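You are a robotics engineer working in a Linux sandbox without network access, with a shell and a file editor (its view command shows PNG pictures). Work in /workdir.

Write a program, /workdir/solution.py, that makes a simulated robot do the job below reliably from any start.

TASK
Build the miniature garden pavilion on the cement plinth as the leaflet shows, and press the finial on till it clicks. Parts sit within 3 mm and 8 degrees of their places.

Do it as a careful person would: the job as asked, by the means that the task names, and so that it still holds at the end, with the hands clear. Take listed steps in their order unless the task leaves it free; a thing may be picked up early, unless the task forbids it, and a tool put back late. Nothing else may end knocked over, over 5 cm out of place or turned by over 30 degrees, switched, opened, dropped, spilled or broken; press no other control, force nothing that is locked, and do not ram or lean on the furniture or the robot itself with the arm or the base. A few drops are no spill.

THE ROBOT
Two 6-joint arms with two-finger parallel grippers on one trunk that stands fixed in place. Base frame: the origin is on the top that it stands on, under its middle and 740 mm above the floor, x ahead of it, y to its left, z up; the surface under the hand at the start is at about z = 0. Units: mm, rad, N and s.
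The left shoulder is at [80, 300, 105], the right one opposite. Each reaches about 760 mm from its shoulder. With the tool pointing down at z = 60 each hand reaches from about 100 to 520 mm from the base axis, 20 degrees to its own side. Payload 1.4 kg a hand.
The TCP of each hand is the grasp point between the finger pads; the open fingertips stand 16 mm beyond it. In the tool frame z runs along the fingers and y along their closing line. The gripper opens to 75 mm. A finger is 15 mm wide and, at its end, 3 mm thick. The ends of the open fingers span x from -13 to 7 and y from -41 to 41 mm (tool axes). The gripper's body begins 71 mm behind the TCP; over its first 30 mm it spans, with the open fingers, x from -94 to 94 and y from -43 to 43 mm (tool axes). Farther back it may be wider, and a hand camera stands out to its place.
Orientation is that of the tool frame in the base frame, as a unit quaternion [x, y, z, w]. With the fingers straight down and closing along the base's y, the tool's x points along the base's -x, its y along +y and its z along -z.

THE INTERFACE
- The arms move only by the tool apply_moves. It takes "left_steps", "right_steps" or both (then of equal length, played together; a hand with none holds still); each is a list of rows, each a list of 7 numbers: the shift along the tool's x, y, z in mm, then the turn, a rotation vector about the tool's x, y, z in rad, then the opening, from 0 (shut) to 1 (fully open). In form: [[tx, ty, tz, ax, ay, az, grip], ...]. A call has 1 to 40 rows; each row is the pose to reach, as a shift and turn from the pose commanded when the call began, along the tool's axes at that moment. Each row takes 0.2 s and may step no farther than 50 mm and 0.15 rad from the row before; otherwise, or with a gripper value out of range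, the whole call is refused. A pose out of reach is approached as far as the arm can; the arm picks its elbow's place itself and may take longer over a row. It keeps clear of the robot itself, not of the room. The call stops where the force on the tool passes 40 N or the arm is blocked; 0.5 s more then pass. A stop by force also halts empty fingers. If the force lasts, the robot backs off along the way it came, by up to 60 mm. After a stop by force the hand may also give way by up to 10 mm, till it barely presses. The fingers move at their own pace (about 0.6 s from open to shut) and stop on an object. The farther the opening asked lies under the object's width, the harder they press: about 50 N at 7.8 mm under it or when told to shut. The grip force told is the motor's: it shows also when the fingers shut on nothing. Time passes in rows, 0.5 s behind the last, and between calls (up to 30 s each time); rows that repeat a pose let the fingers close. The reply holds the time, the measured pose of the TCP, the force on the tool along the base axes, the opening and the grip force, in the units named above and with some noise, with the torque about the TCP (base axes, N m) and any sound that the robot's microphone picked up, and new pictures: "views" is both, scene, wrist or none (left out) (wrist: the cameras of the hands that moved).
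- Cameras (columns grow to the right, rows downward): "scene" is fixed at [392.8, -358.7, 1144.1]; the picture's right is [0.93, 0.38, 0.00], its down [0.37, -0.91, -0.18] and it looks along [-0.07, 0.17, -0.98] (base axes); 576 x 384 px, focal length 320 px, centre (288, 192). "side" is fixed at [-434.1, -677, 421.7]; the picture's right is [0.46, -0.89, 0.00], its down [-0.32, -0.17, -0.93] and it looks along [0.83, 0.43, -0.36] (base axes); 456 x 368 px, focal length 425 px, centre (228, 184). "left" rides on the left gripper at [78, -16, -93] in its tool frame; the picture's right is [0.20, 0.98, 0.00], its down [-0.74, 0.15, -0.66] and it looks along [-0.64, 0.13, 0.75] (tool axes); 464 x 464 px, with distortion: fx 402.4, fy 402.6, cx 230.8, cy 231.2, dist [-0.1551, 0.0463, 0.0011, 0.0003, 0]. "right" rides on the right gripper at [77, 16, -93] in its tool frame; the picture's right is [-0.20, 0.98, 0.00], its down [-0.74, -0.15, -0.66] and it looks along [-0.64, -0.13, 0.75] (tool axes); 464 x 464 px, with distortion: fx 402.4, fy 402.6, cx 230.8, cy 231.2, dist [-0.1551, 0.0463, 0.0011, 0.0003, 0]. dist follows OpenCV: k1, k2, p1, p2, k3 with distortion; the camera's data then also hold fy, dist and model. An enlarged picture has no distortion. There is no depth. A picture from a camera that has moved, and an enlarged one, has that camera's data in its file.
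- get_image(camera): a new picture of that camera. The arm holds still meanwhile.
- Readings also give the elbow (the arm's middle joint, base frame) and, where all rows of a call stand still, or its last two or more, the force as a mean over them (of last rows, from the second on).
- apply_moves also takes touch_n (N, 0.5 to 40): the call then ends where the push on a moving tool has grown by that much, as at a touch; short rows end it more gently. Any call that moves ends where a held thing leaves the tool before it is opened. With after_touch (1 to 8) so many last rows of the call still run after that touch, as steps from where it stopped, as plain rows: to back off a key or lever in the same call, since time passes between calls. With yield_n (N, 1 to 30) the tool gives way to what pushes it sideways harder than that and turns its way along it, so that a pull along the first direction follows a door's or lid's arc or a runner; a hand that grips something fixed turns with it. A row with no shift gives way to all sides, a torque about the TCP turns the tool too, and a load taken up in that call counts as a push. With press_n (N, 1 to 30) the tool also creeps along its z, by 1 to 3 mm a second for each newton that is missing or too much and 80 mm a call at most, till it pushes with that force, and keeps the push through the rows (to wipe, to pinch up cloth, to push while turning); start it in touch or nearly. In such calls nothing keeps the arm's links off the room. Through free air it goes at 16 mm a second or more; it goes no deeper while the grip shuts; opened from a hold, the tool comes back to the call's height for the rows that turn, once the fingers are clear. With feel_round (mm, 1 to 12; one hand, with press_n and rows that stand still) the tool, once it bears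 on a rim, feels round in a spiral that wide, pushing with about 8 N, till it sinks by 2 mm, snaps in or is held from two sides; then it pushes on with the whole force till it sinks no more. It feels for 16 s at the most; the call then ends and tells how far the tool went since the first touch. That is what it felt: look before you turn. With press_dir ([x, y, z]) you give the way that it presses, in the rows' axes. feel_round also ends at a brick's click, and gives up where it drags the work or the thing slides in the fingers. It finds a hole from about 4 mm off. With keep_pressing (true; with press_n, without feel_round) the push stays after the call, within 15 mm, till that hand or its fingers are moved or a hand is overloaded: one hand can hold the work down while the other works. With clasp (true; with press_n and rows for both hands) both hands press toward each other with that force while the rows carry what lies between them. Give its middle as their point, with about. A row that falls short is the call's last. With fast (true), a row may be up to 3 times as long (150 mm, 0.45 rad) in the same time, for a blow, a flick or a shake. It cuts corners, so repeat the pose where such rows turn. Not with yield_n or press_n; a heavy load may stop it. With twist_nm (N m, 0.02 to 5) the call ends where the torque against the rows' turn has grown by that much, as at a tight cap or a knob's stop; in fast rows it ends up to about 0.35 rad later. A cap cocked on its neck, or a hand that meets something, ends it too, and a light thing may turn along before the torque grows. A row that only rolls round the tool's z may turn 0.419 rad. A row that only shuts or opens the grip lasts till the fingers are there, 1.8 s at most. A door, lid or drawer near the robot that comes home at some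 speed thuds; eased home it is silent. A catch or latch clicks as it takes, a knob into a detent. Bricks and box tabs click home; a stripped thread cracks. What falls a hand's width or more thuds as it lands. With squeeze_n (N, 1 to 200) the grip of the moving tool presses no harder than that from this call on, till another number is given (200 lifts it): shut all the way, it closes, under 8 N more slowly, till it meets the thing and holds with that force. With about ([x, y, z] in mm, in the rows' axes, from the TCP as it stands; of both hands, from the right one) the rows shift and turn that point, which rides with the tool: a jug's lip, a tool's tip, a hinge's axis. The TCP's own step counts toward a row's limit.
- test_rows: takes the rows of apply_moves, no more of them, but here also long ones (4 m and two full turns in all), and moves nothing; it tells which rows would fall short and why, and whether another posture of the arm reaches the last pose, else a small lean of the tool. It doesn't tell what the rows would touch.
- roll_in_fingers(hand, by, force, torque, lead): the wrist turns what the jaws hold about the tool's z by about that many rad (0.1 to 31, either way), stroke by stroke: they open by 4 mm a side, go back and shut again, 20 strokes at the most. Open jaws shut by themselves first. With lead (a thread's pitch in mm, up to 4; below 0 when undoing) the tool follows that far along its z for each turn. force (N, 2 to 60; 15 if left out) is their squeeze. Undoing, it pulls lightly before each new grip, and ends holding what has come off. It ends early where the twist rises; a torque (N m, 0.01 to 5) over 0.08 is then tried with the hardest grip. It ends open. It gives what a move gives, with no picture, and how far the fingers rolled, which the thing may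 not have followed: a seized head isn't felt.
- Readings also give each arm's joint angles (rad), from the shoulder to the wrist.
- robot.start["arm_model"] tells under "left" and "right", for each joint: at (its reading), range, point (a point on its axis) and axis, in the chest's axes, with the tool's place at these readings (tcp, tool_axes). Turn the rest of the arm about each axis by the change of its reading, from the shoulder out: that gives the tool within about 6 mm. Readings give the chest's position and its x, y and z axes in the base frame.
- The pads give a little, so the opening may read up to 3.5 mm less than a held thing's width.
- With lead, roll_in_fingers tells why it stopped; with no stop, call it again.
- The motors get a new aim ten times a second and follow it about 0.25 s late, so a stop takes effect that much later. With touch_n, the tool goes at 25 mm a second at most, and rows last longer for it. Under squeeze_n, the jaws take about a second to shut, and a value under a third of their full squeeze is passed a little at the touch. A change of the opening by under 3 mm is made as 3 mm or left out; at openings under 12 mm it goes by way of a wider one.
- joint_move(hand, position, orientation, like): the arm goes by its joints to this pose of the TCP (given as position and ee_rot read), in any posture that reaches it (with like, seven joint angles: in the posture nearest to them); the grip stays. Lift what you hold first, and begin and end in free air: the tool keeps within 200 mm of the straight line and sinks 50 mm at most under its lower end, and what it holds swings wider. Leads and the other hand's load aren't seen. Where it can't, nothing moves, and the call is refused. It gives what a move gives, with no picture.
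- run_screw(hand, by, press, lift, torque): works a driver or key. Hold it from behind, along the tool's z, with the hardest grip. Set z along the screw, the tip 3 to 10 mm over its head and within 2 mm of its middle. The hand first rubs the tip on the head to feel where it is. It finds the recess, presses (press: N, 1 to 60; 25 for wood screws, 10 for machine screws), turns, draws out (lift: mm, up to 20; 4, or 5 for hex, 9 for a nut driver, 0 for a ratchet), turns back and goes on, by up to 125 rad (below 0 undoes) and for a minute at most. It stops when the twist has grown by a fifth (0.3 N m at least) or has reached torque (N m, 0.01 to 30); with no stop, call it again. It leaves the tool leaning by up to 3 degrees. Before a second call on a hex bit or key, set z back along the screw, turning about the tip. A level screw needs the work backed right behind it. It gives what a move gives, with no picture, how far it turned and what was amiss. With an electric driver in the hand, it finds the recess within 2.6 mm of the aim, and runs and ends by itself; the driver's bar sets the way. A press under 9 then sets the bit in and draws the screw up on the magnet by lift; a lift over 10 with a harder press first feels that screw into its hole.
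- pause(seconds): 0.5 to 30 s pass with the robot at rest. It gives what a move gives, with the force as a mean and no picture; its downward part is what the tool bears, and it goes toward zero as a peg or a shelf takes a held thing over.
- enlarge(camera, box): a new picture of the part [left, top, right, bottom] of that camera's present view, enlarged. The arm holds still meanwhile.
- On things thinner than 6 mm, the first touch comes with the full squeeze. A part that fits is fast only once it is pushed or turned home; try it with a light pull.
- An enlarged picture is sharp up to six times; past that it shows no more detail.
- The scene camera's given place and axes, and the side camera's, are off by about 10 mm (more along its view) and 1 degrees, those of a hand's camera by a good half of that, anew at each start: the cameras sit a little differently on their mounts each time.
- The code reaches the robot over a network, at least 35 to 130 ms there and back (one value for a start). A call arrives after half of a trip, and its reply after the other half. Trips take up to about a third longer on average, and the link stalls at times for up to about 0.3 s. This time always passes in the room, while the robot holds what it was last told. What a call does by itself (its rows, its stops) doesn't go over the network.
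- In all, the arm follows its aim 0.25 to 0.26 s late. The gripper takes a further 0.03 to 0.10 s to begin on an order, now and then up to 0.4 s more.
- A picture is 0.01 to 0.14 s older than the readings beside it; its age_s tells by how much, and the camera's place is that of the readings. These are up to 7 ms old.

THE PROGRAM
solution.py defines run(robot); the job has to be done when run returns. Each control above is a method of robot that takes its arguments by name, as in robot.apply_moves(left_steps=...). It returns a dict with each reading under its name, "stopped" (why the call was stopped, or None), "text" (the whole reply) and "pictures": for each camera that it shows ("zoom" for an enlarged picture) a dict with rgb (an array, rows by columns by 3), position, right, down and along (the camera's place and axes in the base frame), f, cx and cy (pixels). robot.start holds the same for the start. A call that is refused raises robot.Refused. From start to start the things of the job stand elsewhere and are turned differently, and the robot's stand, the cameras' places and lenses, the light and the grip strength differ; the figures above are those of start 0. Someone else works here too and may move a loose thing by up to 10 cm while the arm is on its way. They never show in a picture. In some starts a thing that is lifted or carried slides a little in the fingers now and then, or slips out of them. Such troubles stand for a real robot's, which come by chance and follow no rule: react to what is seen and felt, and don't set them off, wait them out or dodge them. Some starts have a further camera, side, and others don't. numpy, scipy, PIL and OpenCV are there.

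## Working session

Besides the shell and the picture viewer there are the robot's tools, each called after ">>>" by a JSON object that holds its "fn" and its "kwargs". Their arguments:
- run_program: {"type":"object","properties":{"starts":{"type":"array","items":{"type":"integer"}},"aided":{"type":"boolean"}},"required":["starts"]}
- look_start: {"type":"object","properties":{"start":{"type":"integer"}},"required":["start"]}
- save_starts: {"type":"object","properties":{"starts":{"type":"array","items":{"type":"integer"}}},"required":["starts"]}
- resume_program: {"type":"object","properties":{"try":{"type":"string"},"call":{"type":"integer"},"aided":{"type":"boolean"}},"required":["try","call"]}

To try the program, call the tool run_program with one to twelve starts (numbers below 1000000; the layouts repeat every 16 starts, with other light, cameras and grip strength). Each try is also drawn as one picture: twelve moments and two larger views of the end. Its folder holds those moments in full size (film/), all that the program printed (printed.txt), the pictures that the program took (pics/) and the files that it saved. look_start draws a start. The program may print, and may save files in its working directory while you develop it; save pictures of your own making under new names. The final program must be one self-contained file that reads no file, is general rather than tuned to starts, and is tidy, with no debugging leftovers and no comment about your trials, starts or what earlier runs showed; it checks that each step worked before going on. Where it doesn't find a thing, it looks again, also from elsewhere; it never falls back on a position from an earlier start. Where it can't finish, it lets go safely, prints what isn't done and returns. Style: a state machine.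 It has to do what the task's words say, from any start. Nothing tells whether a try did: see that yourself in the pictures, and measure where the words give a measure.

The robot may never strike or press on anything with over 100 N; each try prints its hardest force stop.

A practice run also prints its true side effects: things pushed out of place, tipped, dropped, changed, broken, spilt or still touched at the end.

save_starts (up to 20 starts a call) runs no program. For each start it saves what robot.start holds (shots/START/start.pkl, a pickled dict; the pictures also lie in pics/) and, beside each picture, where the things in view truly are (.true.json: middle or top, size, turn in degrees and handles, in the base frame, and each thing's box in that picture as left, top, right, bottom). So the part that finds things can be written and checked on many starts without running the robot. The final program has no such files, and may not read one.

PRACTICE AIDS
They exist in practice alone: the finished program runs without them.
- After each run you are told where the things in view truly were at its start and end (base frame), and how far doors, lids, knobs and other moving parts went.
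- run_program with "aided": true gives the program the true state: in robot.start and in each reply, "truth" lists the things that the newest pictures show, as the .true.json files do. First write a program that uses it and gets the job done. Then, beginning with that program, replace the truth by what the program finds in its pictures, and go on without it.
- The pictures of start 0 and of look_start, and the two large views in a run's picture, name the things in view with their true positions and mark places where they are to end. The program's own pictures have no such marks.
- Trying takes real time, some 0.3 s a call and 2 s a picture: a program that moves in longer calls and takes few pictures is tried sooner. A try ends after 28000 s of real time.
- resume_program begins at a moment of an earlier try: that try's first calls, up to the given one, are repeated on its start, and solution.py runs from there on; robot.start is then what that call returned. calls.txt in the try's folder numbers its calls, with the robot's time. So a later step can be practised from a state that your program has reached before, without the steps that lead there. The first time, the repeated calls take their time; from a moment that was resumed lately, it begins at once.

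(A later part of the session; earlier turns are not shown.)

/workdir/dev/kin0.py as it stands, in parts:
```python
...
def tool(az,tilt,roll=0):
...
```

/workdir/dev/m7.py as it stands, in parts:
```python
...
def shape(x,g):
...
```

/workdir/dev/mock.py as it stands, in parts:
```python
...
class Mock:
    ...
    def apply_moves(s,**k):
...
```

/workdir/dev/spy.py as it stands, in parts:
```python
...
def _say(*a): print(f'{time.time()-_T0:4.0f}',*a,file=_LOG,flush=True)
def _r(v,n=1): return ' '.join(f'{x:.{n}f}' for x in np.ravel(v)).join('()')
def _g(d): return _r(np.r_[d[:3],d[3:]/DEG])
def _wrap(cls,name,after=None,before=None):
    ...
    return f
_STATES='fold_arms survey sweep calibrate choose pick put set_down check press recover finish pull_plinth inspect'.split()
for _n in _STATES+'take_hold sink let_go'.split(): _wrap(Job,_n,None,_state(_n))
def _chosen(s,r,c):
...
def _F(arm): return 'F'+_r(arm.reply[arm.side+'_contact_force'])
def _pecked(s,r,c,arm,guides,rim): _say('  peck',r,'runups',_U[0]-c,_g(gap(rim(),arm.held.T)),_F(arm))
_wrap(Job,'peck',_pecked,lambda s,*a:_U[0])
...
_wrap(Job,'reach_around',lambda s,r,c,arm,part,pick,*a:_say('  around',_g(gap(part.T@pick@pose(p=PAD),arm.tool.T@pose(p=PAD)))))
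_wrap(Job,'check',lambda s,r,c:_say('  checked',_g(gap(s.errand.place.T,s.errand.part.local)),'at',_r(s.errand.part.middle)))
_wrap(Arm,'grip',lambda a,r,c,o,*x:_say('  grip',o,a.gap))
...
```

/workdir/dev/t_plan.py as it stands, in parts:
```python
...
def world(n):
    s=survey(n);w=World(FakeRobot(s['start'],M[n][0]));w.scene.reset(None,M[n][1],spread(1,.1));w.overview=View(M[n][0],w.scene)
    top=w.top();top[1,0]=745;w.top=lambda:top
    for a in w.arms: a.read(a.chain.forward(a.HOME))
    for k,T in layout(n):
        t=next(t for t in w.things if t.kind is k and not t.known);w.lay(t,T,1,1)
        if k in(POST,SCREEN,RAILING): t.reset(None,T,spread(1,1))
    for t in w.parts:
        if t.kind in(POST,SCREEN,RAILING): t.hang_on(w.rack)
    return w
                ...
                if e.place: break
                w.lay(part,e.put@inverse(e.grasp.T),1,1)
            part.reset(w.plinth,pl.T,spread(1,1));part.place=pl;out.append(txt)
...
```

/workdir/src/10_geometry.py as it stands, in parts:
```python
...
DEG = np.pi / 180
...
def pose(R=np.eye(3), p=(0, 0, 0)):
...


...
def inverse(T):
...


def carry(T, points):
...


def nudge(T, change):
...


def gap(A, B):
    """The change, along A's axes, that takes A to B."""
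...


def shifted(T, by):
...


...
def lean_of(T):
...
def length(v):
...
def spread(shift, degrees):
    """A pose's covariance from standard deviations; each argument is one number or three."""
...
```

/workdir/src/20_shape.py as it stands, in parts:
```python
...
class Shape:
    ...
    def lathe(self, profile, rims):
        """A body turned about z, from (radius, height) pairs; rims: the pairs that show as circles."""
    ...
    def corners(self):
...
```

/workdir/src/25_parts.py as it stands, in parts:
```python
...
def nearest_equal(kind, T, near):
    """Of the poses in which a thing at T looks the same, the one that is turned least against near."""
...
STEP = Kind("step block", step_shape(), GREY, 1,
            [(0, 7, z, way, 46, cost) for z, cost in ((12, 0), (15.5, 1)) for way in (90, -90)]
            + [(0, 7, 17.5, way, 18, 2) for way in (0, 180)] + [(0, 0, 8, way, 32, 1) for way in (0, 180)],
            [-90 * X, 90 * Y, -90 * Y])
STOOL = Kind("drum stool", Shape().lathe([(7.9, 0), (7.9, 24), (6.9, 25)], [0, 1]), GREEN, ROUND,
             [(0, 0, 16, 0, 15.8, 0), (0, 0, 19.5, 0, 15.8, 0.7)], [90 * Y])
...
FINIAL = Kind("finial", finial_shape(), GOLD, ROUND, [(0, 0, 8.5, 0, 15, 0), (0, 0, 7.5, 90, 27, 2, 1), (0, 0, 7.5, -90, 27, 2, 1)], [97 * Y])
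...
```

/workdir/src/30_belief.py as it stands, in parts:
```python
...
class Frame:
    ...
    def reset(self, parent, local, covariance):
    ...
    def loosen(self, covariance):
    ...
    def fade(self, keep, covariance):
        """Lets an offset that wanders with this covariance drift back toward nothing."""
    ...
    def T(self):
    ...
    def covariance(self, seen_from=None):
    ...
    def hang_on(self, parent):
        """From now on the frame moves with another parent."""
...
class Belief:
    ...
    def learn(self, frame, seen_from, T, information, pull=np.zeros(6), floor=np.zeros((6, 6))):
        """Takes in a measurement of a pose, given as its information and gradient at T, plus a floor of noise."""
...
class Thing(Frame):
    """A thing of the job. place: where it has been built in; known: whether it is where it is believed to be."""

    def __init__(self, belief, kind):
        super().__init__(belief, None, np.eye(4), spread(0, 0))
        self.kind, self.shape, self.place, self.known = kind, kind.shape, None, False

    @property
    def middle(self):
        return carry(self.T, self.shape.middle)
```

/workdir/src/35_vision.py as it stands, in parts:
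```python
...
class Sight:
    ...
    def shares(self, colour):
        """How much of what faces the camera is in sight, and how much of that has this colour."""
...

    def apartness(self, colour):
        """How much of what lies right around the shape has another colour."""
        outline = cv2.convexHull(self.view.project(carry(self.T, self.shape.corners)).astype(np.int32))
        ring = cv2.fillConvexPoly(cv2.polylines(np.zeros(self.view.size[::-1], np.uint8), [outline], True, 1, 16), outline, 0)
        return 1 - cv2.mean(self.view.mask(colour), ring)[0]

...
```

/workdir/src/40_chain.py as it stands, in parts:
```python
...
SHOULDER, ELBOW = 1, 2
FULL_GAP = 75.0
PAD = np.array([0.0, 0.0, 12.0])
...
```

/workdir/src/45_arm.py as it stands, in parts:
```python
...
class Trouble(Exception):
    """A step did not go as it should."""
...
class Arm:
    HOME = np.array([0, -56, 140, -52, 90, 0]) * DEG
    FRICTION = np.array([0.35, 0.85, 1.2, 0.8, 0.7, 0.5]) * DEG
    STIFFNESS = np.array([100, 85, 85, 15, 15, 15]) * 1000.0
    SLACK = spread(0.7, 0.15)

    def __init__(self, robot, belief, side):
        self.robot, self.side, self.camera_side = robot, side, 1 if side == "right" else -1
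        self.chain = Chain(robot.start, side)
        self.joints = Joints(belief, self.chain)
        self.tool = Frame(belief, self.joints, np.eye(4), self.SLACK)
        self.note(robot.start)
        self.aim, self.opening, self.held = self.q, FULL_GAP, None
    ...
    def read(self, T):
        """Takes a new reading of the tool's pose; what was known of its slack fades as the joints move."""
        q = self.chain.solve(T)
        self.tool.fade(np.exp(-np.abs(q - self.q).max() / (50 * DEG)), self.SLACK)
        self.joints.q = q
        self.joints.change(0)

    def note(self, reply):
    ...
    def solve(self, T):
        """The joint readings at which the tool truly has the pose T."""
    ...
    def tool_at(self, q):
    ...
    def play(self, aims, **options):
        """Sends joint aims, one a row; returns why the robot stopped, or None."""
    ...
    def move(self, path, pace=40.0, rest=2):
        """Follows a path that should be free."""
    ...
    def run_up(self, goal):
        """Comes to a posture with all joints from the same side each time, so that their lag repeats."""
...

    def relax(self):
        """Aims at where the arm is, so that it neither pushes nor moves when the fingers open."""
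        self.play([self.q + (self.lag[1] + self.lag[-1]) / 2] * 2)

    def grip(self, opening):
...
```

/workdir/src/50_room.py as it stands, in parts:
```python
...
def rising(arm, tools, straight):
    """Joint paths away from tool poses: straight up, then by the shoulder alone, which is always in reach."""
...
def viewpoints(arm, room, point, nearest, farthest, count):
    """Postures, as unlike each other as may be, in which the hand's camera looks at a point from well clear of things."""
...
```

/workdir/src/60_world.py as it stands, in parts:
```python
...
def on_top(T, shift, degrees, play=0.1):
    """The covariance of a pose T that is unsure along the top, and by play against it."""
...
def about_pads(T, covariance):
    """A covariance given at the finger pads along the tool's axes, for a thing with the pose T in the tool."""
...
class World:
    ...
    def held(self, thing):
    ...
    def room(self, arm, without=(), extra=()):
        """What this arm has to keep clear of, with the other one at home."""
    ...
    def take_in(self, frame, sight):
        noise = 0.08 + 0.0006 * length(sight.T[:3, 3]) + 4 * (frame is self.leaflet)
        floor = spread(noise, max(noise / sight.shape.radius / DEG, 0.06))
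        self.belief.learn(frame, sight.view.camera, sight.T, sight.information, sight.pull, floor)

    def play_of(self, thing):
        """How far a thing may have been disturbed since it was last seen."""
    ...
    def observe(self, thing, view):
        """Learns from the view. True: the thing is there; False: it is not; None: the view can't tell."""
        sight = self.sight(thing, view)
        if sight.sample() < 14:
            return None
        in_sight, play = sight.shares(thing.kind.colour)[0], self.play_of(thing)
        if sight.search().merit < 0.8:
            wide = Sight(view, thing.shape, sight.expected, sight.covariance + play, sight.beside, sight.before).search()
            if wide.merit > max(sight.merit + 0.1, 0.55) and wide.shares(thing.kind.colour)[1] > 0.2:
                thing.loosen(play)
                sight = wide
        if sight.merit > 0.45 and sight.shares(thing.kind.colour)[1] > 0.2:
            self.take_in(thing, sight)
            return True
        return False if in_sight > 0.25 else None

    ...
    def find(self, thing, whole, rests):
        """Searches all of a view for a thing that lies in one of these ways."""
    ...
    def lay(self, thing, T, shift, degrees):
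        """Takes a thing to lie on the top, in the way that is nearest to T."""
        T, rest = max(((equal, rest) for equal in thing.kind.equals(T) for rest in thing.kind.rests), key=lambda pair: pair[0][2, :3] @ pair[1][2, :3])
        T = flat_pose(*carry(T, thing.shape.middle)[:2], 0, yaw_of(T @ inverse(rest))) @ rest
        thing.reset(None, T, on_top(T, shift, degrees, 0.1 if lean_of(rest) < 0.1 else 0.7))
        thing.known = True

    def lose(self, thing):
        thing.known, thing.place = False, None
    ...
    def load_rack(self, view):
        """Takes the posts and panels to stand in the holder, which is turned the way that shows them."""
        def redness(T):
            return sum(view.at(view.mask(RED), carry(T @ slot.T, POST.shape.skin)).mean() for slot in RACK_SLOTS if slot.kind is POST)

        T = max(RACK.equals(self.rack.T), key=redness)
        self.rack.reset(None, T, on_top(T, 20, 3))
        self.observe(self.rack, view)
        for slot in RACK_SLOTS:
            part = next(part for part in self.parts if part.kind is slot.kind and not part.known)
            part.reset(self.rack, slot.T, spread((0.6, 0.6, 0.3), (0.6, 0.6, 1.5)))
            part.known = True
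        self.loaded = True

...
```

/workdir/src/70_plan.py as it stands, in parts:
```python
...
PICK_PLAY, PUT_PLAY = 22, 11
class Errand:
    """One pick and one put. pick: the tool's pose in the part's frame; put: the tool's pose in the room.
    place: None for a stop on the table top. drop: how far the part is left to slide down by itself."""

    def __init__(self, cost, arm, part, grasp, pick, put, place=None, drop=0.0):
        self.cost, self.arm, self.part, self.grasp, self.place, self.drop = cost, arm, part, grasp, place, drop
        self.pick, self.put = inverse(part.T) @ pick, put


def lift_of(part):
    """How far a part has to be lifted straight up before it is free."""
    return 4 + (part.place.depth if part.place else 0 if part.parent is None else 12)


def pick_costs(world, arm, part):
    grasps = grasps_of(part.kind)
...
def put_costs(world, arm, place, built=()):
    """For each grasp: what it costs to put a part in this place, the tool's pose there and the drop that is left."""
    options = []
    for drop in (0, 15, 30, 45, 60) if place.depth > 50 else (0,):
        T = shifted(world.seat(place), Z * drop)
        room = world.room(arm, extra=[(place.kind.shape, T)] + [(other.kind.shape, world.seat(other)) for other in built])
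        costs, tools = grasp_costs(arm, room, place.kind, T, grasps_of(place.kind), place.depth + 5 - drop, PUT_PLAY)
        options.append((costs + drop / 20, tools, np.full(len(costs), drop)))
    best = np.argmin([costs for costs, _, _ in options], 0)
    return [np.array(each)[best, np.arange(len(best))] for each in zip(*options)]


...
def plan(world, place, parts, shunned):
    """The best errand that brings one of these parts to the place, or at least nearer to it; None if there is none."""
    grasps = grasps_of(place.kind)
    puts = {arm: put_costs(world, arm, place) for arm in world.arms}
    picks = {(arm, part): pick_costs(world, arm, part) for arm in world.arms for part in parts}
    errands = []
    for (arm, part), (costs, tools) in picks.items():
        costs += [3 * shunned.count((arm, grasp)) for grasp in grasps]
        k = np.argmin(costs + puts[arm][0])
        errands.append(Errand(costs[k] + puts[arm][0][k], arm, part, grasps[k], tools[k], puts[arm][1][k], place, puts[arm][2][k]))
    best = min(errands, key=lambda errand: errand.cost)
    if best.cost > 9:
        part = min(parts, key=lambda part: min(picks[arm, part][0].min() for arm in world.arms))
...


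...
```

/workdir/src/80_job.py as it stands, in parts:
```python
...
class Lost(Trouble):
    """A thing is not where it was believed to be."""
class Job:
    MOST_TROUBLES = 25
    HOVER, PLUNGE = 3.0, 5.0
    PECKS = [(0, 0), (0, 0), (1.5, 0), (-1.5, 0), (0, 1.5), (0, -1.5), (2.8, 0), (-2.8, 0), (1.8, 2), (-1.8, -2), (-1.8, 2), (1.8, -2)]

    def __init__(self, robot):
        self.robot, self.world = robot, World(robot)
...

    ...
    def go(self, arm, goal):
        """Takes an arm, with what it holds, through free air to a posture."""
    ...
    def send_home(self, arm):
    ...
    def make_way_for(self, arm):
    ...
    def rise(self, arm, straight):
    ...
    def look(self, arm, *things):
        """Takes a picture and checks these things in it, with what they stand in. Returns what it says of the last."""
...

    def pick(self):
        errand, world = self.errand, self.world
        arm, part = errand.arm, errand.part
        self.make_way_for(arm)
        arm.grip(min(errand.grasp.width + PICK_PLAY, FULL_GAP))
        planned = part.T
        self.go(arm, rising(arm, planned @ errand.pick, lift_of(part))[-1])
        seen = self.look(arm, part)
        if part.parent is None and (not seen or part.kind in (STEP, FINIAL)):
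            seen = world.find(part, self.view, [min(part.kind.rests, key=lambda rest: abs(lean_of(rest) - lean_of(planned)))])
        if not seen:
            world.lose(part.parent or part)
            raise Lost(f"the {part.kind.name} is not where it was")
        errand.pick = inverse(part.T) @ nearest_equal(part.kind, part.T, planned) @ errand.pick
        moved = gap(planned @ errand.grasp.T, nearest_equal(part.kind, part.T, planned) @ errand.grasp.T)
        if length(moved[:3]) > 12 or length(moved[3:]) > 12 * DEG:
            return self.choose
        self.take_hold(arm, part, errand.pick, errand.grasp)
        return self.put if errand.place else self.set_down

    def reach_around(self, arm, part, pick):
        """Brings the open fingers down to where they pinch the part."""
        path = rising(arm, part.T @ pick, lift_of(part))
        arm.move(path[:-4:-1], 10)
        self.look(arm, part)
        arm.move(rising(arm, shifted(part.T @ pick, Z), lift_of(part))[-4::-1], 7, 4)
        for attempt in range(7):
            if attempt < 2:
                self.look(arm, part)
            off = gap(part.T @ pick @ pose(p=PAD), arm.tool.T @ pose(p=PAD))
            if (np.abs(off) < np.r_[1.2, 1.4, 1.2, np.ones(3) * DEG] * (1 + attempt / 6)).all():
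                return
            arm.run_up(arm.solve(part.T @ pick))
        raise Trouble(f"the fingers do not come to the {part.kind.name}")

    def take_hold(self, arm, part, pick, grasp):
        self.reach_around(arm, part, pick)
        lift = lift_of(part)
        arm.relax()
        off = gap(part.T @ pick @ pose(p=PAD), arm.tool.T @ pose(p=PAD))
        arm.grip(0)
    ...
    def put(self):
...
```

View /workdir/view/m.png

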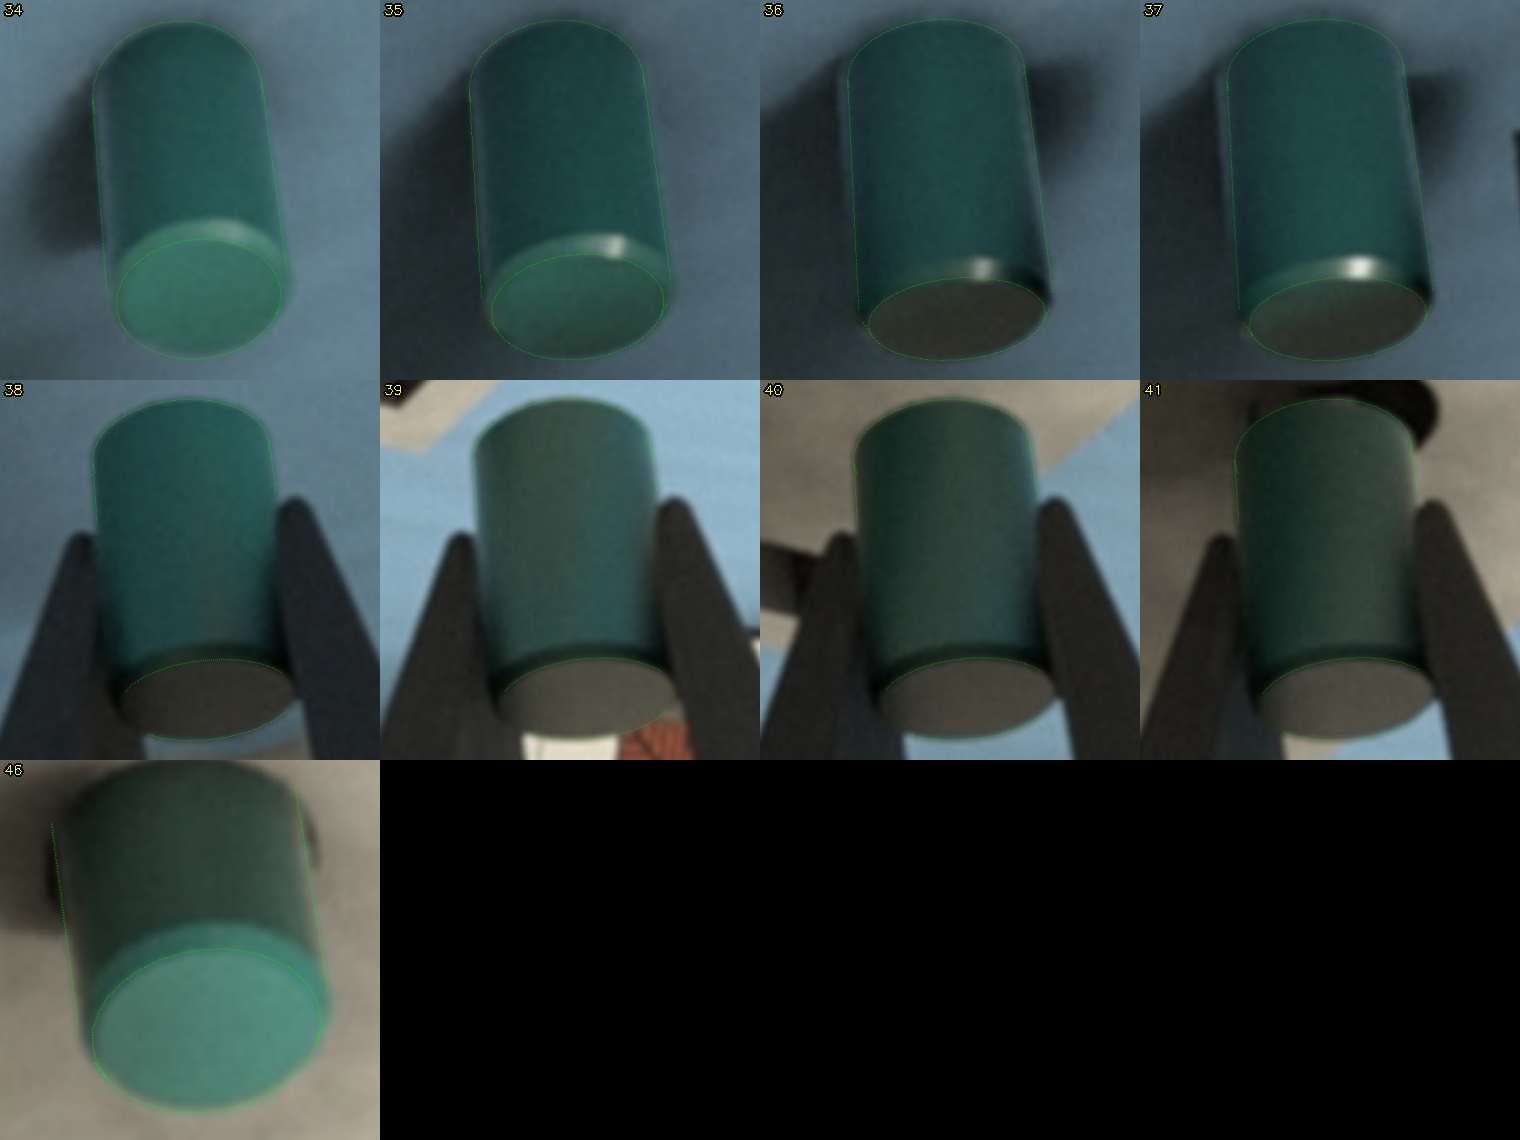

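```bash
cd /workdir && python3 - <<'E'
def sub(p,a,b,n=1):
    s=open(p).read();assert a in s,(p,a);open(p,'w').write(s.replace(a,b) if n==0 else s.replace(a,b,n))
sub('src/25_parts.py',"Shape().lathe([(7.9, 0), (7.9, 24), (6.9, 25)], [0, 1])","Shape().lathe([(7.1, 0), (7.85, 0.7), (7.85, 23.6), (7.1, 25)], [1, 2, 3])")
sub('src/45_arm.py',"SLACK = spread(0.7, 0.15)","SLACK = spread(0.9, 0.2)")
sub('src/45_arm.py','''        self.tool.fade(np.exp(-np.abs(q - self.q).max() / (50 * DEG)), self.SLACK)''','''        moved = np.abs(q - self.q).max() / DEG
        self.tool.fade(np.exp(-moved / 50 - 0.15 * min(moved, 1)), self.SLACK)''')
sub('src/45_arm.py','''    def relax(self):''','''    def push_down(self, force, **options):
        """Lets the robot press the tool straight down with this force."""
        rows = [[0, 0, 0, 0, 0, 0, self.opening / FULL_GAP]] * 5
        self.note(self.robot.apply_moves(**{self.side + "_steps": rows}, press_n=force, press_dir=(-self.tool.T[2, :3]).tolist(), **options))
        self.aim = self.q

    def relax(self):''')
sub('src/60_world.py','''        floor = spread(noise, max(noise / sight.shape.radius / DEG, 0.06))
''','''        floor = spread(noise, max(noise / sight.shape.radius / DEG, 0.06))
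        ray = 0.25 * (sight.shape.middle - inverse(sight.T)[:3, 3]) / sight.shape.radius
        floor[:3, :3] += np.outer(ray, ray)
''')
sub('src/60_world.py','''            if wide.merit > max(sight.merit + 0.1, 0.55) and wide.shares(thing.kind.colour)[1] > 0.2:
                thing.loosen(play)
                sight = wide
        if sight.merit > 0.45 and sight.shares(thing.kind.colour)[1] > 0.2:
''','''            if wide.merit > max(sight.merit + 0.12, 0.55) and wide.is_of(thing.kind.colour):
                thing.loosen(play)
                sight = wide
        if sight.is_of(thing.kind.colour):
''')
sub('src/35_vision.py','''    def apartness(self, colour):''','''    def is_of(self, colour):
        """Whether the shape is there: by its edges alone, or by them and its colour."""
        return self.merit > 0.62 or self.merit > 0.45 and self.shares(colour)[1] > 0.2

    def apartness(self, colour):''')
sub('src/30_belief.py','''    """A thing of the job. place: where it has been built in; known: whether it is where it is believed to be."""''','''    """A thing of the job. place: where it has been built in; known: whether it is where it is believed to be;
    sunk: how far it has to be lifted straight up to come free."""''')
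sub('src/30_belief.py',"self.kind, self.shape, self.place, self.known = kind, kind.shape, None, False","self.kind, self.shape, self.place, self.known, self.sunk = kind, kind.shape, None, False, 0")
sub('src/60_world.py',"        thing.known = True\n\n    def lose","        thing.known, thing.sunk = True, 0\n\n    def lose")
sub('src/60_world.py',"            part.known = True\n        self.loaded","            part.known, part.sunk = True, slot.depth\n        self.loaded")
sub('src/70_plan.py','''def lift_of(part):
    """How far a part has to be lifted straight up before it is free."""
    return 4 + (part.place.depth if part.place else 0 if part.parent is None else 12)


''','')
sub('src/70_plan.py',"lift_of(part)","part.sunk + 4")
sub('src/70_plan.py',"(0, 15, 30, 45, 60) if place.depth > 50 else (0,)","(0, 15, 30, 45, 60) if place.depth > 50 else (0, 4) if place.depth > 10 else (0,)")
sub('src/70_plan.py',"options.append((costs + drop / 20,","options.append((costs + drop / 20 + 0.3 * (drop > 0),")
sub('src/70_plan.py',"best.cost > 9","best.cost > 13")
sub('src/70_plan.py','''        self.pick, self.put = inverse(part.T) @ pick, put
''','''        self.pick, self.put, self.attempts = inverse(part.T) @ pick, put @ inverse(grasp.T), 0
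''')
sub('src/70_plan.py','''pick: the tool's pose in the part's frame; put: the tool's pose in the room.''','''pick: the tool's pose in the part's frame; put: the part's pose at the end.''')
sub('dev/t_plan.py',"w.lay(part,e.put@inverse(e.grasp.T),1,1)","w.lay(part,e.put,1,1)")
sub('dev/t_plan.py',"t.hang_on(w.rack)","t.hang_on(w.rack);t.sunk=12")
s=open('src/80_job.py').read()
head=s[:s.index("    def pick(self):")]
head=head.replace('''    PECKS = [(0, 0), (0, 0), (1.5, 0), (-1.5, 0), (0, 1.5), (0, -1.5), (2.8, 0), (-2.8, 0), (1.8, 2), (-1.8, -2), (-1.8, 2), (1.8, -2)]
''','''    DIP = np.eye(6)[SHOULDER]
''')
open('src/80_job.py','w').write(head+'''    def pick(self):
        """Brings the open hand over the part and makes sure that it is still there."""
        errand, world = self.errand, self.world
        arm, part = errand.arm, errand.part
        self.make_way_for(arm)
        arm.grip(min(errand.grasp.width + PICK_PLAY, FULL_GAP))
        planned = part.T
        self.go(arm, rising(arm, planned @ errand.pick, part.sunk + 4)[-1])
        seen = self.look(arm, part)
        if part.parent is None and (not seen or part.kind in (STEP, FINIAL)):
            seen = world.find(part, self.view, [min(part.kind.rests, key=lambda rest: abs(lean_of(rest) - lean_of(planned)))])
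        if not seen:
            world.lose(world.rack if part.parent is world.rack else part)
            raise Lost(f"the {part.kind.name} is not where it was")
        found = nearest_equal(part.kind, part.T, planned)
        errand.pick = inverse(part.T) @ found @ errand.pick
        moved = gap(planned @ errand.grasp.T, found @ errand.grasp.T)
        return self.choose if length(moved[:3]) > 12 or length(moved[3:]) > 12 * DEG else self.reach

    def pad_offset(self):
        """How far the pads stand from where they are to pinch the part."""
        errand = self.errand
        return gap(errand.part.T @ errand.pick @ pose(p=PAD), errand.arm.tool.T @ pose(p=PAD))

    def reach(self):
        """Lowers the open fingers around the part."""
        arm, part, pick = self.errand.arm, self.errand.part, self.errand.pick
        arm.move(rising(arm, part.T @ pick, part.sunk + 4)[:-4:-1], 10)
        if self.look(arm, part) is False:
            return self.pick
        arm.move(rising(arm, shifted(part.T @ pick, Z), part.sunk + 4)[-4::-1], 7, 4)
        for attempt in range(8):
            if self.look(arm, part) is False:
                break
            if (np.abs(self.pad_offset()) < np.r_[1.2, 1.4, 1.2, np.ones(3) * DEG] * (1 + attempt / 6)).all():
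                return self.grasp
            arm.run_up(arm.solve(part.T @ pick))
        raise Trouble(f"the fingers do not come to the {part.kind.name}")

    def grasp(self):
        """Shuts the fingers, and lifts the part if they have met it."""
        arm, part, grasp = self.errand.arm, self.errand.part, self.errand.grasp
        arm.relax()
        arm.grip(0)
        if not grasp.width - 3.5 < arm.gap < grasp.width + 2:
            raise Trouble(f"the fingers shut to {arm.gap:.1f} mm on the {part.kind.name}")
        if part.parent is not None:
            part.parent.loosen(on_top(part.parent.T, 1.5, 1, 0.01))
        local = inverse(nudge(grasp.T @ pose(p=PAD), self.pad_offset() * [1, 0, 1, 0, 1, 0]) @ pose(p=-PAD))
        part.reset(arm.tool, local, about_pads(local, spread((1.0, 0.25, 0.8), (0.5, 0.8, 0.5))))
        arm.held, part.place = part, None
        self.rise(arm, part.sunk + 4)
        self.check_hold()
        return self.bring if self.errand.place else self.set_down

    def check_hold(self, *others):
        """Makes sure that the hand still holds its part, and sees how it sits in the fingers and against the others."""
        arm, part = self.errand.arm, self.errand.part
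        if arm.gap < self.errand.grasp.width / 2:
            raise Lost(f"the {part.kind.name} is no longer in the fingers")
        self.look(arm, *others, part)

    def let_go(self, straight):
        arm = self.errand.arm
        arm.relax()
        arm.held.hang_on(None)
        arm.held = None
        arm.grip(min(self.errand.grasp.width + PUT_PLAY, FULL_GAP))
        self.rise(arm, straight)

    def set_down(self):
        """Sets the part on the table top, to be taken anew."""
        arm, part, target = self.errand.arm, self.errand.part, self.errand.put
        self.go(arm, rising(arm, target @ inverse(part.local), 4)[-1])
        self.check_hold()
        path = rising(arm, target @ inverse(part.local), 4)
        arm.move(np.vstack([path[::-1], arm.solve(shifted(target, -2.5 * Z) @ inverse(part.local))]), 6, 4)
        self.let_go(4)
        self.world.lay(part, part.T, 3, 6)
        self.look(arm, part)
        return self.choose

    # -- putting a part in ----------------------------------------------------------

    def over_rim(self, height):
        """The part's pose at this height over where it first meets its seat."""
        errand = self.errand
        seat = nearest_equal(errand.part.kind, self.world.seat(errand.place), errand.put)
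        return shifted(seat, Z * (errand.place.depth + height))

    def height(self):
        return self.errand.part.T[2, 3] - self.over_rim(0)[2, 3]

    def lever(self):
        """How far the part sinks for each radian of the shoulder."""
        return length((self.errand.part.T[:3, 3] - self.errand.arm.chain.base)[:2]) - 20

    def look_at_seat(self):
        world = self.world
        self.check_hold(world.plinth, *(part for part in world.parts if part.place and part.kind is self.errand.place.on))

    def bring(self):
        """Carries the part to just over its seat."""
        arm, part = self.errand.arm, self.errand.part
        self.go(arm, rising(arm, self.over_rim(5) @ inverse(part.local), 5)[-1])
        self.look_at_seat()
        arm.move(rising(arm, self.over_rim(5) @ inverse(part.local), 5)[:-4:-1], 10)
        self.look_at_seat()
        return self.hover

    def hover(self):
        """Lines the part up so that a dip of the shoulder alone lands it in its seat."""
        arm, part = self.errand.arm, self.errand.part
        foot = part.shape.corners[part.shape.corners[:, 2] < 3]
        for attempt in range(10):
            arm.run_up(arm.solve(self.over_rim(0) @ inverse(part.local)) - self.DIP * self.HOVER / self.lever())
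            self.look_at_seat()
            landing = arm.tool_at(arm.q + self.DIP * self.height() / self.lever()) @ part.local
            self.miss = np.linalg.norm((carry(landing, foot) - carry(self.over_rim(0), foot))[:, :2], axis=1).max()
            if self.miss < 0.7 + 0.12 * attempt:
                break
        return self.dip

    def dip(self):
        """Lowers the part by the shoulder. If it stays on the rim, that tells how high it sits in the fingers."""
        arm, part, world = self.errand.arm, self.errand.part, self.world
        reach = self.DIP * (self.height() + self.PLUNGE) / self.lever()
        for share in 1, 0.6:
            if self.height() > -3.5:
                arm.play(np.linspace(arm.aim, arm.aim + share * reach, 7)[1:])
        self.look_at_seat()
        if self.height() < -2.5:
            return self.sink
        if self.height() < 3:
            resting = inverse(world.plinth.T) @ shifted(part.T, -Z * (self.height() + 0.3))
            world.belief.learn(part, world.plinth, resting, np.diag([0, 0, 3.0, 0, 0, 0]))
        return self.seek

    def seek(self):
        """Feels around on the rim for the way in."""
        self.errand.arm.push_down(6, feel_round=4)
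        self.look_at_seat()
        return self.sink if self.height() < -2.5 else self.withdraw

    def withdraw(self):
        """Lifts the part off its seat for another attempt."""
        errand = self.errand
        column = shifted(errand.part.T, Z * np.linspace(0, 9 - self.height(), 8)[1:, None])
        errand.arm.move(errand.arm.solve(column @ inverse(errand.part.local)), 4)
        errand.attempts += 1
        if errand.attempts > 5:
            raise Trouble(f"the {errand.part.kind.name} does not go into its place")
        self.look_at_seat()
        return self.hover

    def sink(self):
        """Lowers the part, which its seat now guides."""
        arm, part = self.errand.arm, self.errand.part
        depth = self.errand.place.depth - self.errand.drop
        for beyond in 2, 6:
            heights = np.linspace(self.height(), -depth - beyond, int(abs(self.height() + depth) / 8) + 3)[1:]
            arm.move(arm.solve(np.array([self.over_rim(height) for height in heights]) @ inverse(part.local)), 3, 3)
            self.look_at_seat()
            if self.height() < 2 - depth:
                break
        return self.release if self.height() < -0.6 * depth else self.withdraw

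    def release(self):
        world, part, place = self.world, self.errand.part, self.errand.place
        seat = self.over_rim(-place.depth)
        self.let_go(place.depth + 5 - self.errand.drop)
        part.reset(world.plinth, inverse(world.plinth.T) @ seat, spread((0.7, 0.7, 1), 1.2))
        part.sunk = place.depth
        world.plinth.loosen(on_top(world.plinth.T, 0.7, 0.4, 0.01))
        return self.check

    def check(self):
        """Sees whether the part that was just let go sits in its place."""
        world, arm, part, place = self.world, self.errand.arm, self.errand.part, self.errand.place
        seen = self.look(arm, part)
        for q in [] if seen else viewpoints(arm, world.room(arm), part.middle, 190, 280, 3):
            if not seen:
                self.go(arm, q)
                seen = self.look(arm, part)
        if not seen:
            world.lose(part)
            raise Lost(f"the {part.kind.name} is not to be seen in its place")
        off = gap(nearest_equal(part.kind, place.T, part.local), part.local)
        if length(off[:3]) > 2.8 + 6 * (part.kind is FINIAL) or length(off[3:5]) > 4 * DEG:
            raise Trouble(f"the {part.kind.name} sits {length(off[:3]):.1f} mm off its place")
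        part.reset(world.plinth, nearest_equal(part.kind, part.local, place.T), part.covariance(world.plinth))
        part.place = place
        print(f"The {part.kind.name} is in its place.")
        return self.choose

    def press(self):
        return self.finish

    # -- when things go wrong, and the end -------------------------------------------

    def recover(self):
        return self.finish

    def finish(self):
        for arm in self.world.arms:
            self.send_home(arm)


def run(robot):
    Job(robot).run()
''')
s=open('dev/spy.py').read()
s=s.replace("choose pick put set_down check press recover finish pull_plinth inspect'.split()","choose pick bring set_down check press recover finish pull_plinth inspect'.split()")
s=s.replace("_STATES+'take_hold sink let_go'.split()","_STATES")
a=s.index("def _pecked");b=s.index("_wrap(Job,'check'")
s=s[:a]+'''def _where(n): return lambda s,r,c:_say(f'  {n} ->{r.__name__} call={_C[0]}',_g(gap(s.over_rim(0),s.errand.part.T)),_F(s.errand.arm),f'runups {_U[0]-c} miss {s.miss:.1f}' if n=='hover' else '')
for _n in 'hover dip seek sink'.split(): _wrap(Job,_n,_where(_n),lambda s:_U[0])
def _ru(a,r,c,goal,*x): _U[0]+=1;_say('     runup',_r((a.q-goal)/DEG,2),_r(a.tool.T[:3,3]-a.tool_at(goal)[:3,3]))
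_wrap(Arm,'run_up',_ru)
_wrap(Job,'reach',lambda s,r,c:_say('  around',_g(s.pad_offset()),'runups',_U[0]-c),lambda s:_U[0])
'''+s[b:]
open('dev/spy.py','w').write(s)
E
cat > tools/log.sh <<'E'
#!/bin/bash
# brief log of a run: tools/log.sh RUN [from-pattern]
f=$(ls -d /workdir/runs/$1* | tail -1); grep -vE "^ *[0-9]+     v[0-9]+ .* m[0-9.]+ n[0-9]+ s|runup \(|  grip [1-9]" $f/dev.txt | sed -n "/${2:-offsets}/,\$p" | cut -c1-${3:-170}
E
chmod +x tools/log.sh; tools/build.sh dev/spy.py
```

```text
(no output)
```

>>> {"fn": "run_program", "kwargs": {"starts": [29,17]}}

```text
start 29: the program ran to its end; ended at 227 s after 136 calls; force stops 0; side effects: none; picture: runs/021_start29/film.png
truly, at the start (base frame, mm): cement plinth middle [353.0, -99.0, 15.0], turned -101.0 degrees; step block middle [202.0, -372.0, 10.0], turned 133.0 degrees; miniature table middle [200.0, -219.0, 19.0], turned 52.0 degrees; drum stool middle [537.0, -457.0, 13.0], turned -172.0 degrees; drum stool middle [188.0, -454.0, 13.0], turned -177.0 degrees; grooved post middle [174.0, 230.0, 56.0], turned -76.0 degrees; grooved post middle [188.0, 171.0, 56.0], turned -76.0 degrees; grooved post middle [202.0, 113.0, 56.0], turned -76.0 degrees; grooved post middle [216.0, 55.0, 56.0], turned -76.0 degrees; low railing middle [231.0, 207.0, 22.0], turned -76.0 degrees; low railing middle [257.0, 101.0, 22.0], turned -76.0 degrees; lattice screen middle [284.0, 164.0, 41.0], turned -76.0 degrees; beam frame middle [443.0, 134.0, 6.0], turned -59.0 degrees; large roof middle [414.0, -315.0, 32.0], turned -88.0 degrees; small roof middle [295.0, -464.0, 25.0], turned -80.0 degrees; finial middle [541.0, -253.0, 7.0], turned -136.0 degrees
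truly, at the end (base frame, mm): cement plinth middle [353.0, -99.0, 15.0], turned -101.0 degrees; step block middle [282.0, -84.0, 17.0], turned -101.0 degrees; miniature table middle [200.0, -219.0, 19.0], turned 52.0 degrees; drum stool middle [536.0, -467.0, 13.0], turned 173.0 degrees; drum stool middle [188.0, -454.0, 13.0], turned -177.0 degrees; grooved post middle [174.0, 230.0, 56.0], turned -76.0 degrees; grooved post middle [188.0, 171.0, 56.0], turned -76.0 degrees; grooved post middle [202.0, 113.0, 56.0], turned -76.0 degrees; grooved post middle [216.0, 55.0, 56.0], turned -76.0 degrees; low railing middle [231.0, 207.0, 22.0], turned -76.0 degrees; low railing middle [257.0, 101.0, 22.0], turned -76.0 degrees; lattice screen middle [284.0, 164.0, 41.0], turned -76.0 degrees; beam frame middle [443.0, 134.0, 6.0], turned -59.0 degrees; large roof middle [414.0, -315.0, 32.0], turned -88.0 degrees; small roof middle [295.0, -464.0, 25.0], turned -80.0 degrees; finial middle [541.0, -253.0, 7.0], turned -136.0 degrees
The step block is in its place.
pick: the drum stool is not where it was

start 17: the program ran to its end; ended at 107 s after 55 calls; force stops 0; side effects: none; picture: runs/021_start17/film.png
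truly, at the start (base frame, mm): cement plinth middle [190.0, -91.0, 15.0], turned -91.0 degrees; step block middle [353.0, -373.0, 10.0], turned 19.0 degrees; miniature table middle [296.0, 41.0, 19.0], turned -15.0 degrees; drum stool middle [644.0, -73.0, 13.0], turned 149.0 degrees; drum stool middle [539.0, -352.0, 13.0], turned -121.0 degrees; grooved post middle [218.0, 298.0, 56.0], turned -94.0 degrees; grooved post middle [214.0, 238.0, 56.0], turned -94.0 degrees; grooved post middle [210.0, 178.0, 56.0], turned -94.0 degrees; grooved post middle [206.0, 118.0, 56.0], turned -94.0 degrees; low railing middle [266.0, 260.0, 22.0], turned -94.0 degrees; low railing middle [258.0, 150.0, 22.0], turned -94.0 degrees; lattice screen middle [304.0, 202.0, 41.0], turned -94.0 degrees; beam frame middle [416.0, 309.0, 6.0], turned -165.0 degrees; large roof middle [427.0, -197.0, 32.0], turned 11.0 degrees; small roof middle [451.0, -358.0, 25.0], turned 10.0 degrees; finial middle [267.0, -324.0, 7.0], turned -25.0 degrees
truly, at the end (base frame, mm): cement plinth middle [190.0, -91.0, 15.0], turned -91.0 degrees; step block middle [356.0, -338.0, 16.0], turned -4.0 degrees; miniature table middle [296.0, 41.0, 19.0], turned -15.0 degrees; drum stool middle [644.0, -73.0, 13.0], turned 149.0 degrees; drum stool middle [539.0, -352.0, 13.0], turned -121.0 degrees; grooved post middle [218.0, 298.0, 56.0], turned -94.0 degrees; grooved post middle [214.0, 238.0, 56.0], turned -94.0 degrees; grooved post middle [210.0, 178.0, 56.0], turned -94.0 degrees; grooved post middle [206.0, 118.0, 56.0], turned -94.0 degrees; low railing middle [266.0, 260.0, 22.0], turned -94.0 degrees; low railing middle [258.0, 150.0, 22.0], turned -94.0 degrees; lattice screen middle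 [304.0, 202.0, 41.0], turned -94.0 degrees; beam frame middle [416.0, 309.0, 6.0], turned -165.0 degrees; large roof middle [427.0, -197.0, 32.0], turned 11.0 degrees; small roof middle [451.0, -358.0, 25.0], turned 10.0 degrees; finial middle [267.0, -324.0, 7.0], turned -25.0 degrees
grasp: the right arm was stopped: stopped in row 9 (right hand): the held thing left the tool; the commanded pose is now the measured one
```

```bash
cd /workdir && sed -n '/offsets/,$p' runs/021_start29/dev.txt | cut -c1-150 | grep -v runup\ ; echo; sed -n '/offsets/,$p' runs/021_start17/dev.txt| cut -c1-150
```

```text
  40   offsets (0.15 -0.37 0.17 2.47 1.05 -1.35) mount (-1.6 -7.0 12.8 0.6 0.6 -0.2)
  40 [choose] t=73 call=43
  40   errand step block right tilt -30 hold (0.0 7.0 15.5) cost 9.0 drop 0 place (0.0 -87.2 7.0)
  40 [pick] t=73 call=43
  41   grip 68 68.0
  42     v20 step block m0.85 n135 s17 (0.3 4.4 2.7 0.2 -0.0 0.2)
  42     v20 step block m0.92 n135 s3 (0.5 0.9 2.2 0.3 0.0 -2.0)
  42    find step block True (189.4 -378.8 10.0) yaw 133 lean 0
  43     v21 step block m0.87 n140 s7 (0.6 1.0 1.7 0.1 -0.0 -0.0)
  45     v22 step block m0.88 n151 s10 (1.1 -0.2 2.0 0.1 0.0 0.2)
  46     v23 step block m0.89 n152 s6 (0.7 0.3 1.9 0.1 -0.0 0.2)
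  47     v24 step block m0.89 n153 s5 (0.4 0.5 1.6 0.1 -0.0 0.1)
  47   around (1.5 0.5 0.6 0.0 0.1 -0.1) runups 2
  48   grip 0 45.2
  49     v25 step block m0.88 n112 s4 (0.0 -0.6 1.2 0.6 -0.0 -0.1)
  49 [bring] t=96 call=60
  52     v26 plinth m0.76 n404 s20 (-1.3 2.3 2.7 0.1 0.7 -0.2)
  52     v26 step block m0.87 n113 s1 (0.1 0.1 0.8 0.1 -0.1 0.0)
  54     v27 plinth m0.76 n437 s17 (1.8 1.5 0.2 -0.2 0.3 -0.3)
  54     v27 step block m0.83 n114 s2 (0.1 0.2 0.8 0.0 -0.1 0.0)
  56     v28 plinth m0.79 n388 s11 (-1.5 -1.5 0.3 -0.2 0.2 0.3)
  56     v28 step block m0.83 n84 s3 (0.1 0.1 0.8 -0.1 -0.1 0.0)
  58     v29 plinth m0.82 n379 s2 (-0.2 0.1 0.5 -0.1 0.1 0.1)
  58     v29 step block m0.80 n111 s2 (0.0 -0.0 0.4 -0.2 -0.0 -0.0)
  59     v30 plinth m0.83 n380 s2 (-0.3 -0.0 0.5 -0.1 0.2 0.0)
  59     v30 step block m0.81 n112 s1 (0.0 0.0 0.3 -0.2 -0.0 -0.0)
  61     v31 plinth m0.81 n379 s1 (-0.3 0.2 0.1 -0.1 0.1 0.1)
  61     v31 step block m0.82 n111 s1 (0.0 0.0 0.3 -0.1 -0.0 -0.0)
  63     v32 plinth m0.82 n378 s2 (-0.1 0.1 0.5 -0.1 0.2 0.0)
  63     v32 step block m0.72 n111 s1 (0.0 0.0 0.3 -0.1 -0.0 0.0)
  65     v33 plinth m0.82 n380 s2 (-0.5 0.1 0.4 -0.1 0.1 0.0)
  65     v33 step block m0.80 n112 s1 (0.0 0.0 0.2 -0.1 -0.0 -0.0)
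  66     v34 plinth m0.82 n380 s1 (-0.3 0.1 0.3 -0.1 0.1 0.0)
  66     v34 step block m0.86 n111 s0 (0.0 0.0 0.2 -0.1 -0.0 -0.0)
  68     v35 plinth m0.82 n382 s1 (-0.1 -0.0 0.5 -0.1 0.1 0.0)
  68     v35 step block m0.75 n113 s0 (0.0 0.0 0.2 -0.0 -0.0 0.0)
  70     v36 plinth m0.81 n382 s1 (-0.3 0.1 0.4 -0.1 0.1 0.0)
  70     v36 step block m0.75 n113 s0 (0.0 0.0 0.2 -0.0 -0.0 0.0)
  71     v37 plinth m0.82 n383 s2 (-0.3 0.4 0.4 -0.1 0.2 0.0)
  71     v37 step block m0.73 n113 s0 (0.0 0.0 0.2 -0.0 -0.0 0.0)
  71   hover ->dip call=94 (2.3 0.8 2.2 0.1 0.1 0.1) F(0.8 -0.4 1.0) runups 10 miss 3.1
  73     v38 plinth m0.79 n397 s8 (1.3 0.9 -0.6 -0.2 0.1 -0.2)
  73     v38 step block m0.90 n93 s0 (0.0 0.0 0.1 -0.0 -0.0 0.0)
  73   dip ->seek call=97 (2.2 2.3 1.1 1.8 -1.1 0.7) F(-2.9 -1.1 7.1) 
  81   !! apply_moves None {'the right tool went since the first touch': [-3.1, 3.9, -3.7]}
  81     v39 plinth m0.83 n474 s9 (-1.3 -0.4 -0.8 -0.3 0.3 0.1)
  81     v39 step block m0.91 n103 s1 (0.0 0.1 0.2 0.0 -0.0 0.0)
  81   seek ->withdraw call=99 (-0.0 0.8 -2.2 7.9 -3.5 -0.1) F(-1.4 0.4 6.7) 
  83     v40 plinth m0.78 n481 s9 (-1.1 -0.0 1.3 -0.2 0.1 0.2)
  83     v40 step block m0.91 n90 s0 (0.0 0.0 0.1 -0.0 -0.0 0.0)
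  86     v41 plinth m0.76 n359 s2 (-0.6 -0.8 0.0 -0.0 0.1 0.1)
  86     v41 step block m0.84 n85 s1 (0.0 0.0 0.2 -0.0 -0.0 0.0)
  88     v42 plinth m0.75 n353 s2 (-0.5 0.4 0.4 -0.1 0.1 0.0)
  88     v42 step block m0.88 n85 s1 (0.0 0.0 0.2 -0.0 -0.0 0.0)
  91     v43 plinth m0.73 n365 s1 (-0.5 -0.3 0.0 -0.1 0.1 0.1)
  91     v43 step block m0.86 n86 s1 (0.0 0.0 0.2 -0.0 -0.0 0.0)
  93     v44 plinth m0.80 n358 s0 (0.0 0.0 -0.0 -0.1 0.0 0.0)
  93     v44 step block m0.89 n112 s0 (0.0 0.0 0.1 -0.0 -0.0 0.0)
  96     v45 plinth m0.76 n378 s2 (-0.7 -0.6 -0.3 -0.1 0.1 0.1)
  96     v45 step block m0.82 n111 s0 (0.0 -0.0 0.1 -0.0 -0.0 0.0)
  99     v46 plinth m0.80 n383 s1 (-0.4 -0.1 0.4 -0.1 0.1 0.1)
  99     v46 step block m0.91 n112 s0 (0.0 0.0 0.1 -0.0 -0.0 -0.0)
 101     v47 plinth m0.82 n409 s1 (-0.4 -0.1 -0.0 -0.1 0.1 0.0)
 101     v47 step block m0.91 n113 s0 (0.0 0.0 0.1 -0.0 -0.0 -0.0)
 101   hover ->dip call=122 (-0.6 -0.5 0.4 -0.7 0.8 0.4) F(2.7 -0.7 1.7) runups 7 miss 0.9
 103     v48 plinth m0.84 n366 s1 (-0.2 0.2 0.0 -0.1 0.1 0.1)
 103     v48 step block m0.91 n86 s0 (0.0 0.0 0.1 -0.0 -0.0 0.0)
 103   dip ->sink call=124 (0.1 -0.2 -4.5 -0.3 -0.3 0.6) F(1.8 -1.1 1.9) 
 105     v49 plinth m0.79 n355 s7 (0.3 0.5 -0.9 -0.3 0.1 -0.2)
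 105     v49 step block m0.92 n86 s0 (0.0 0.0 0.1 -0.0 -0.0 0.0)
 107     v50 plinth m0.80 n333 s7 (0.4 0.3 -1.3 -0.2 0.2 -0.2)
 107     v50 step block m0.92 n86 s0 (0.0 0.0 0.1 -0.0 -0.0 0.0)
 107   sink ->release call=128 (-0.2 0.9 -5.6 0.3 0.2 0.5) F(-6.6 -2.5 16.9) 
 109   grip 57 57.2
 110 [check] t=208 call=131
 111     v51 plinth m0.80 n344 s14 (0.6 2.8 2.2 0.1 0.1 -0.4)
 111     v51 step block m0.82 n79 s5 (-0.2 -0.2 2.2 -1.0 0.5 0.4)
 111   checked (-0.2 -0.2 1.0 -0.6 0.2 0.3) at (272.9 -88.1 18.5)
 111 [choose] t=208 call=132
 114   errand drum stool right tilt 20 hold (0.0 0.0 16.0) cost 6.8 drop 4 place (-29.0 -14.0 18.0)
 114 [pick] t=208 call=132
 115   grip 37.8 38.2
 118     v52 drum stool False m0.31 n46 (0.64 0.60)
 118    find drum stool False  
 118 [recover] t=222 call=135
 118 [finish] t=222 call=135
 119 END 136 calls 1 troubles

  41   offsets (-0.33 0.04 -0.11 -1.28 -0.90 -2.72) mount (-1.3 -3.6 3.8 0.6 0.2 -0.5)
  41 [choose] t=82 call=41
  42   errand step block right tilt 10 hold (0.0 7.0 15.5) cost 7.7 drop 0 place (0.0 -87.2 7.0)
  42 [pick] t=82 call=41
  42   grip 68 67.9
  44     v18 step block m0.90 n116 s3 (0.2 -3.2 -0.1 -0.2 0.0 -0.2)
  44     v18 step block m0.94 n115 s2 (1.0 -0.4 -0.6 -0.5 0.4 4.4)
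  44    find step block True (358.1 -375.9 10.0) yaw 20 lean 0
  45     v19 step block m0.86 n128 s2 (0.0 -0.4 -1.0 -0.1 0.1 0.1)
  46     v20 step block m0.86 n135 s7 (1.0 0.7 -1.1 -0.1 0.1 0.2)
  47      runup (0.23 -0.12 0.11 0.04 -0.09 0.12) (-0.2 1.6 0.2)
  48     v21 step block m0.87 n134 s1 (-0.4 -0.8 -0.3 -0.1 0.0 0.0)
  48   around (1.1 1.2 0.0 -0.1 0.2 -0.0) runups 1
  48   grip 0 45.2
  49   !! apply_moves stopped in row 9 (right hand): the held thing left the tool; the commanded pose is now the measured one {}
  49 [recover] t=102 call=54
  49 [finish] t=102 call=54
  50 END 55 calls 1 troubles
```

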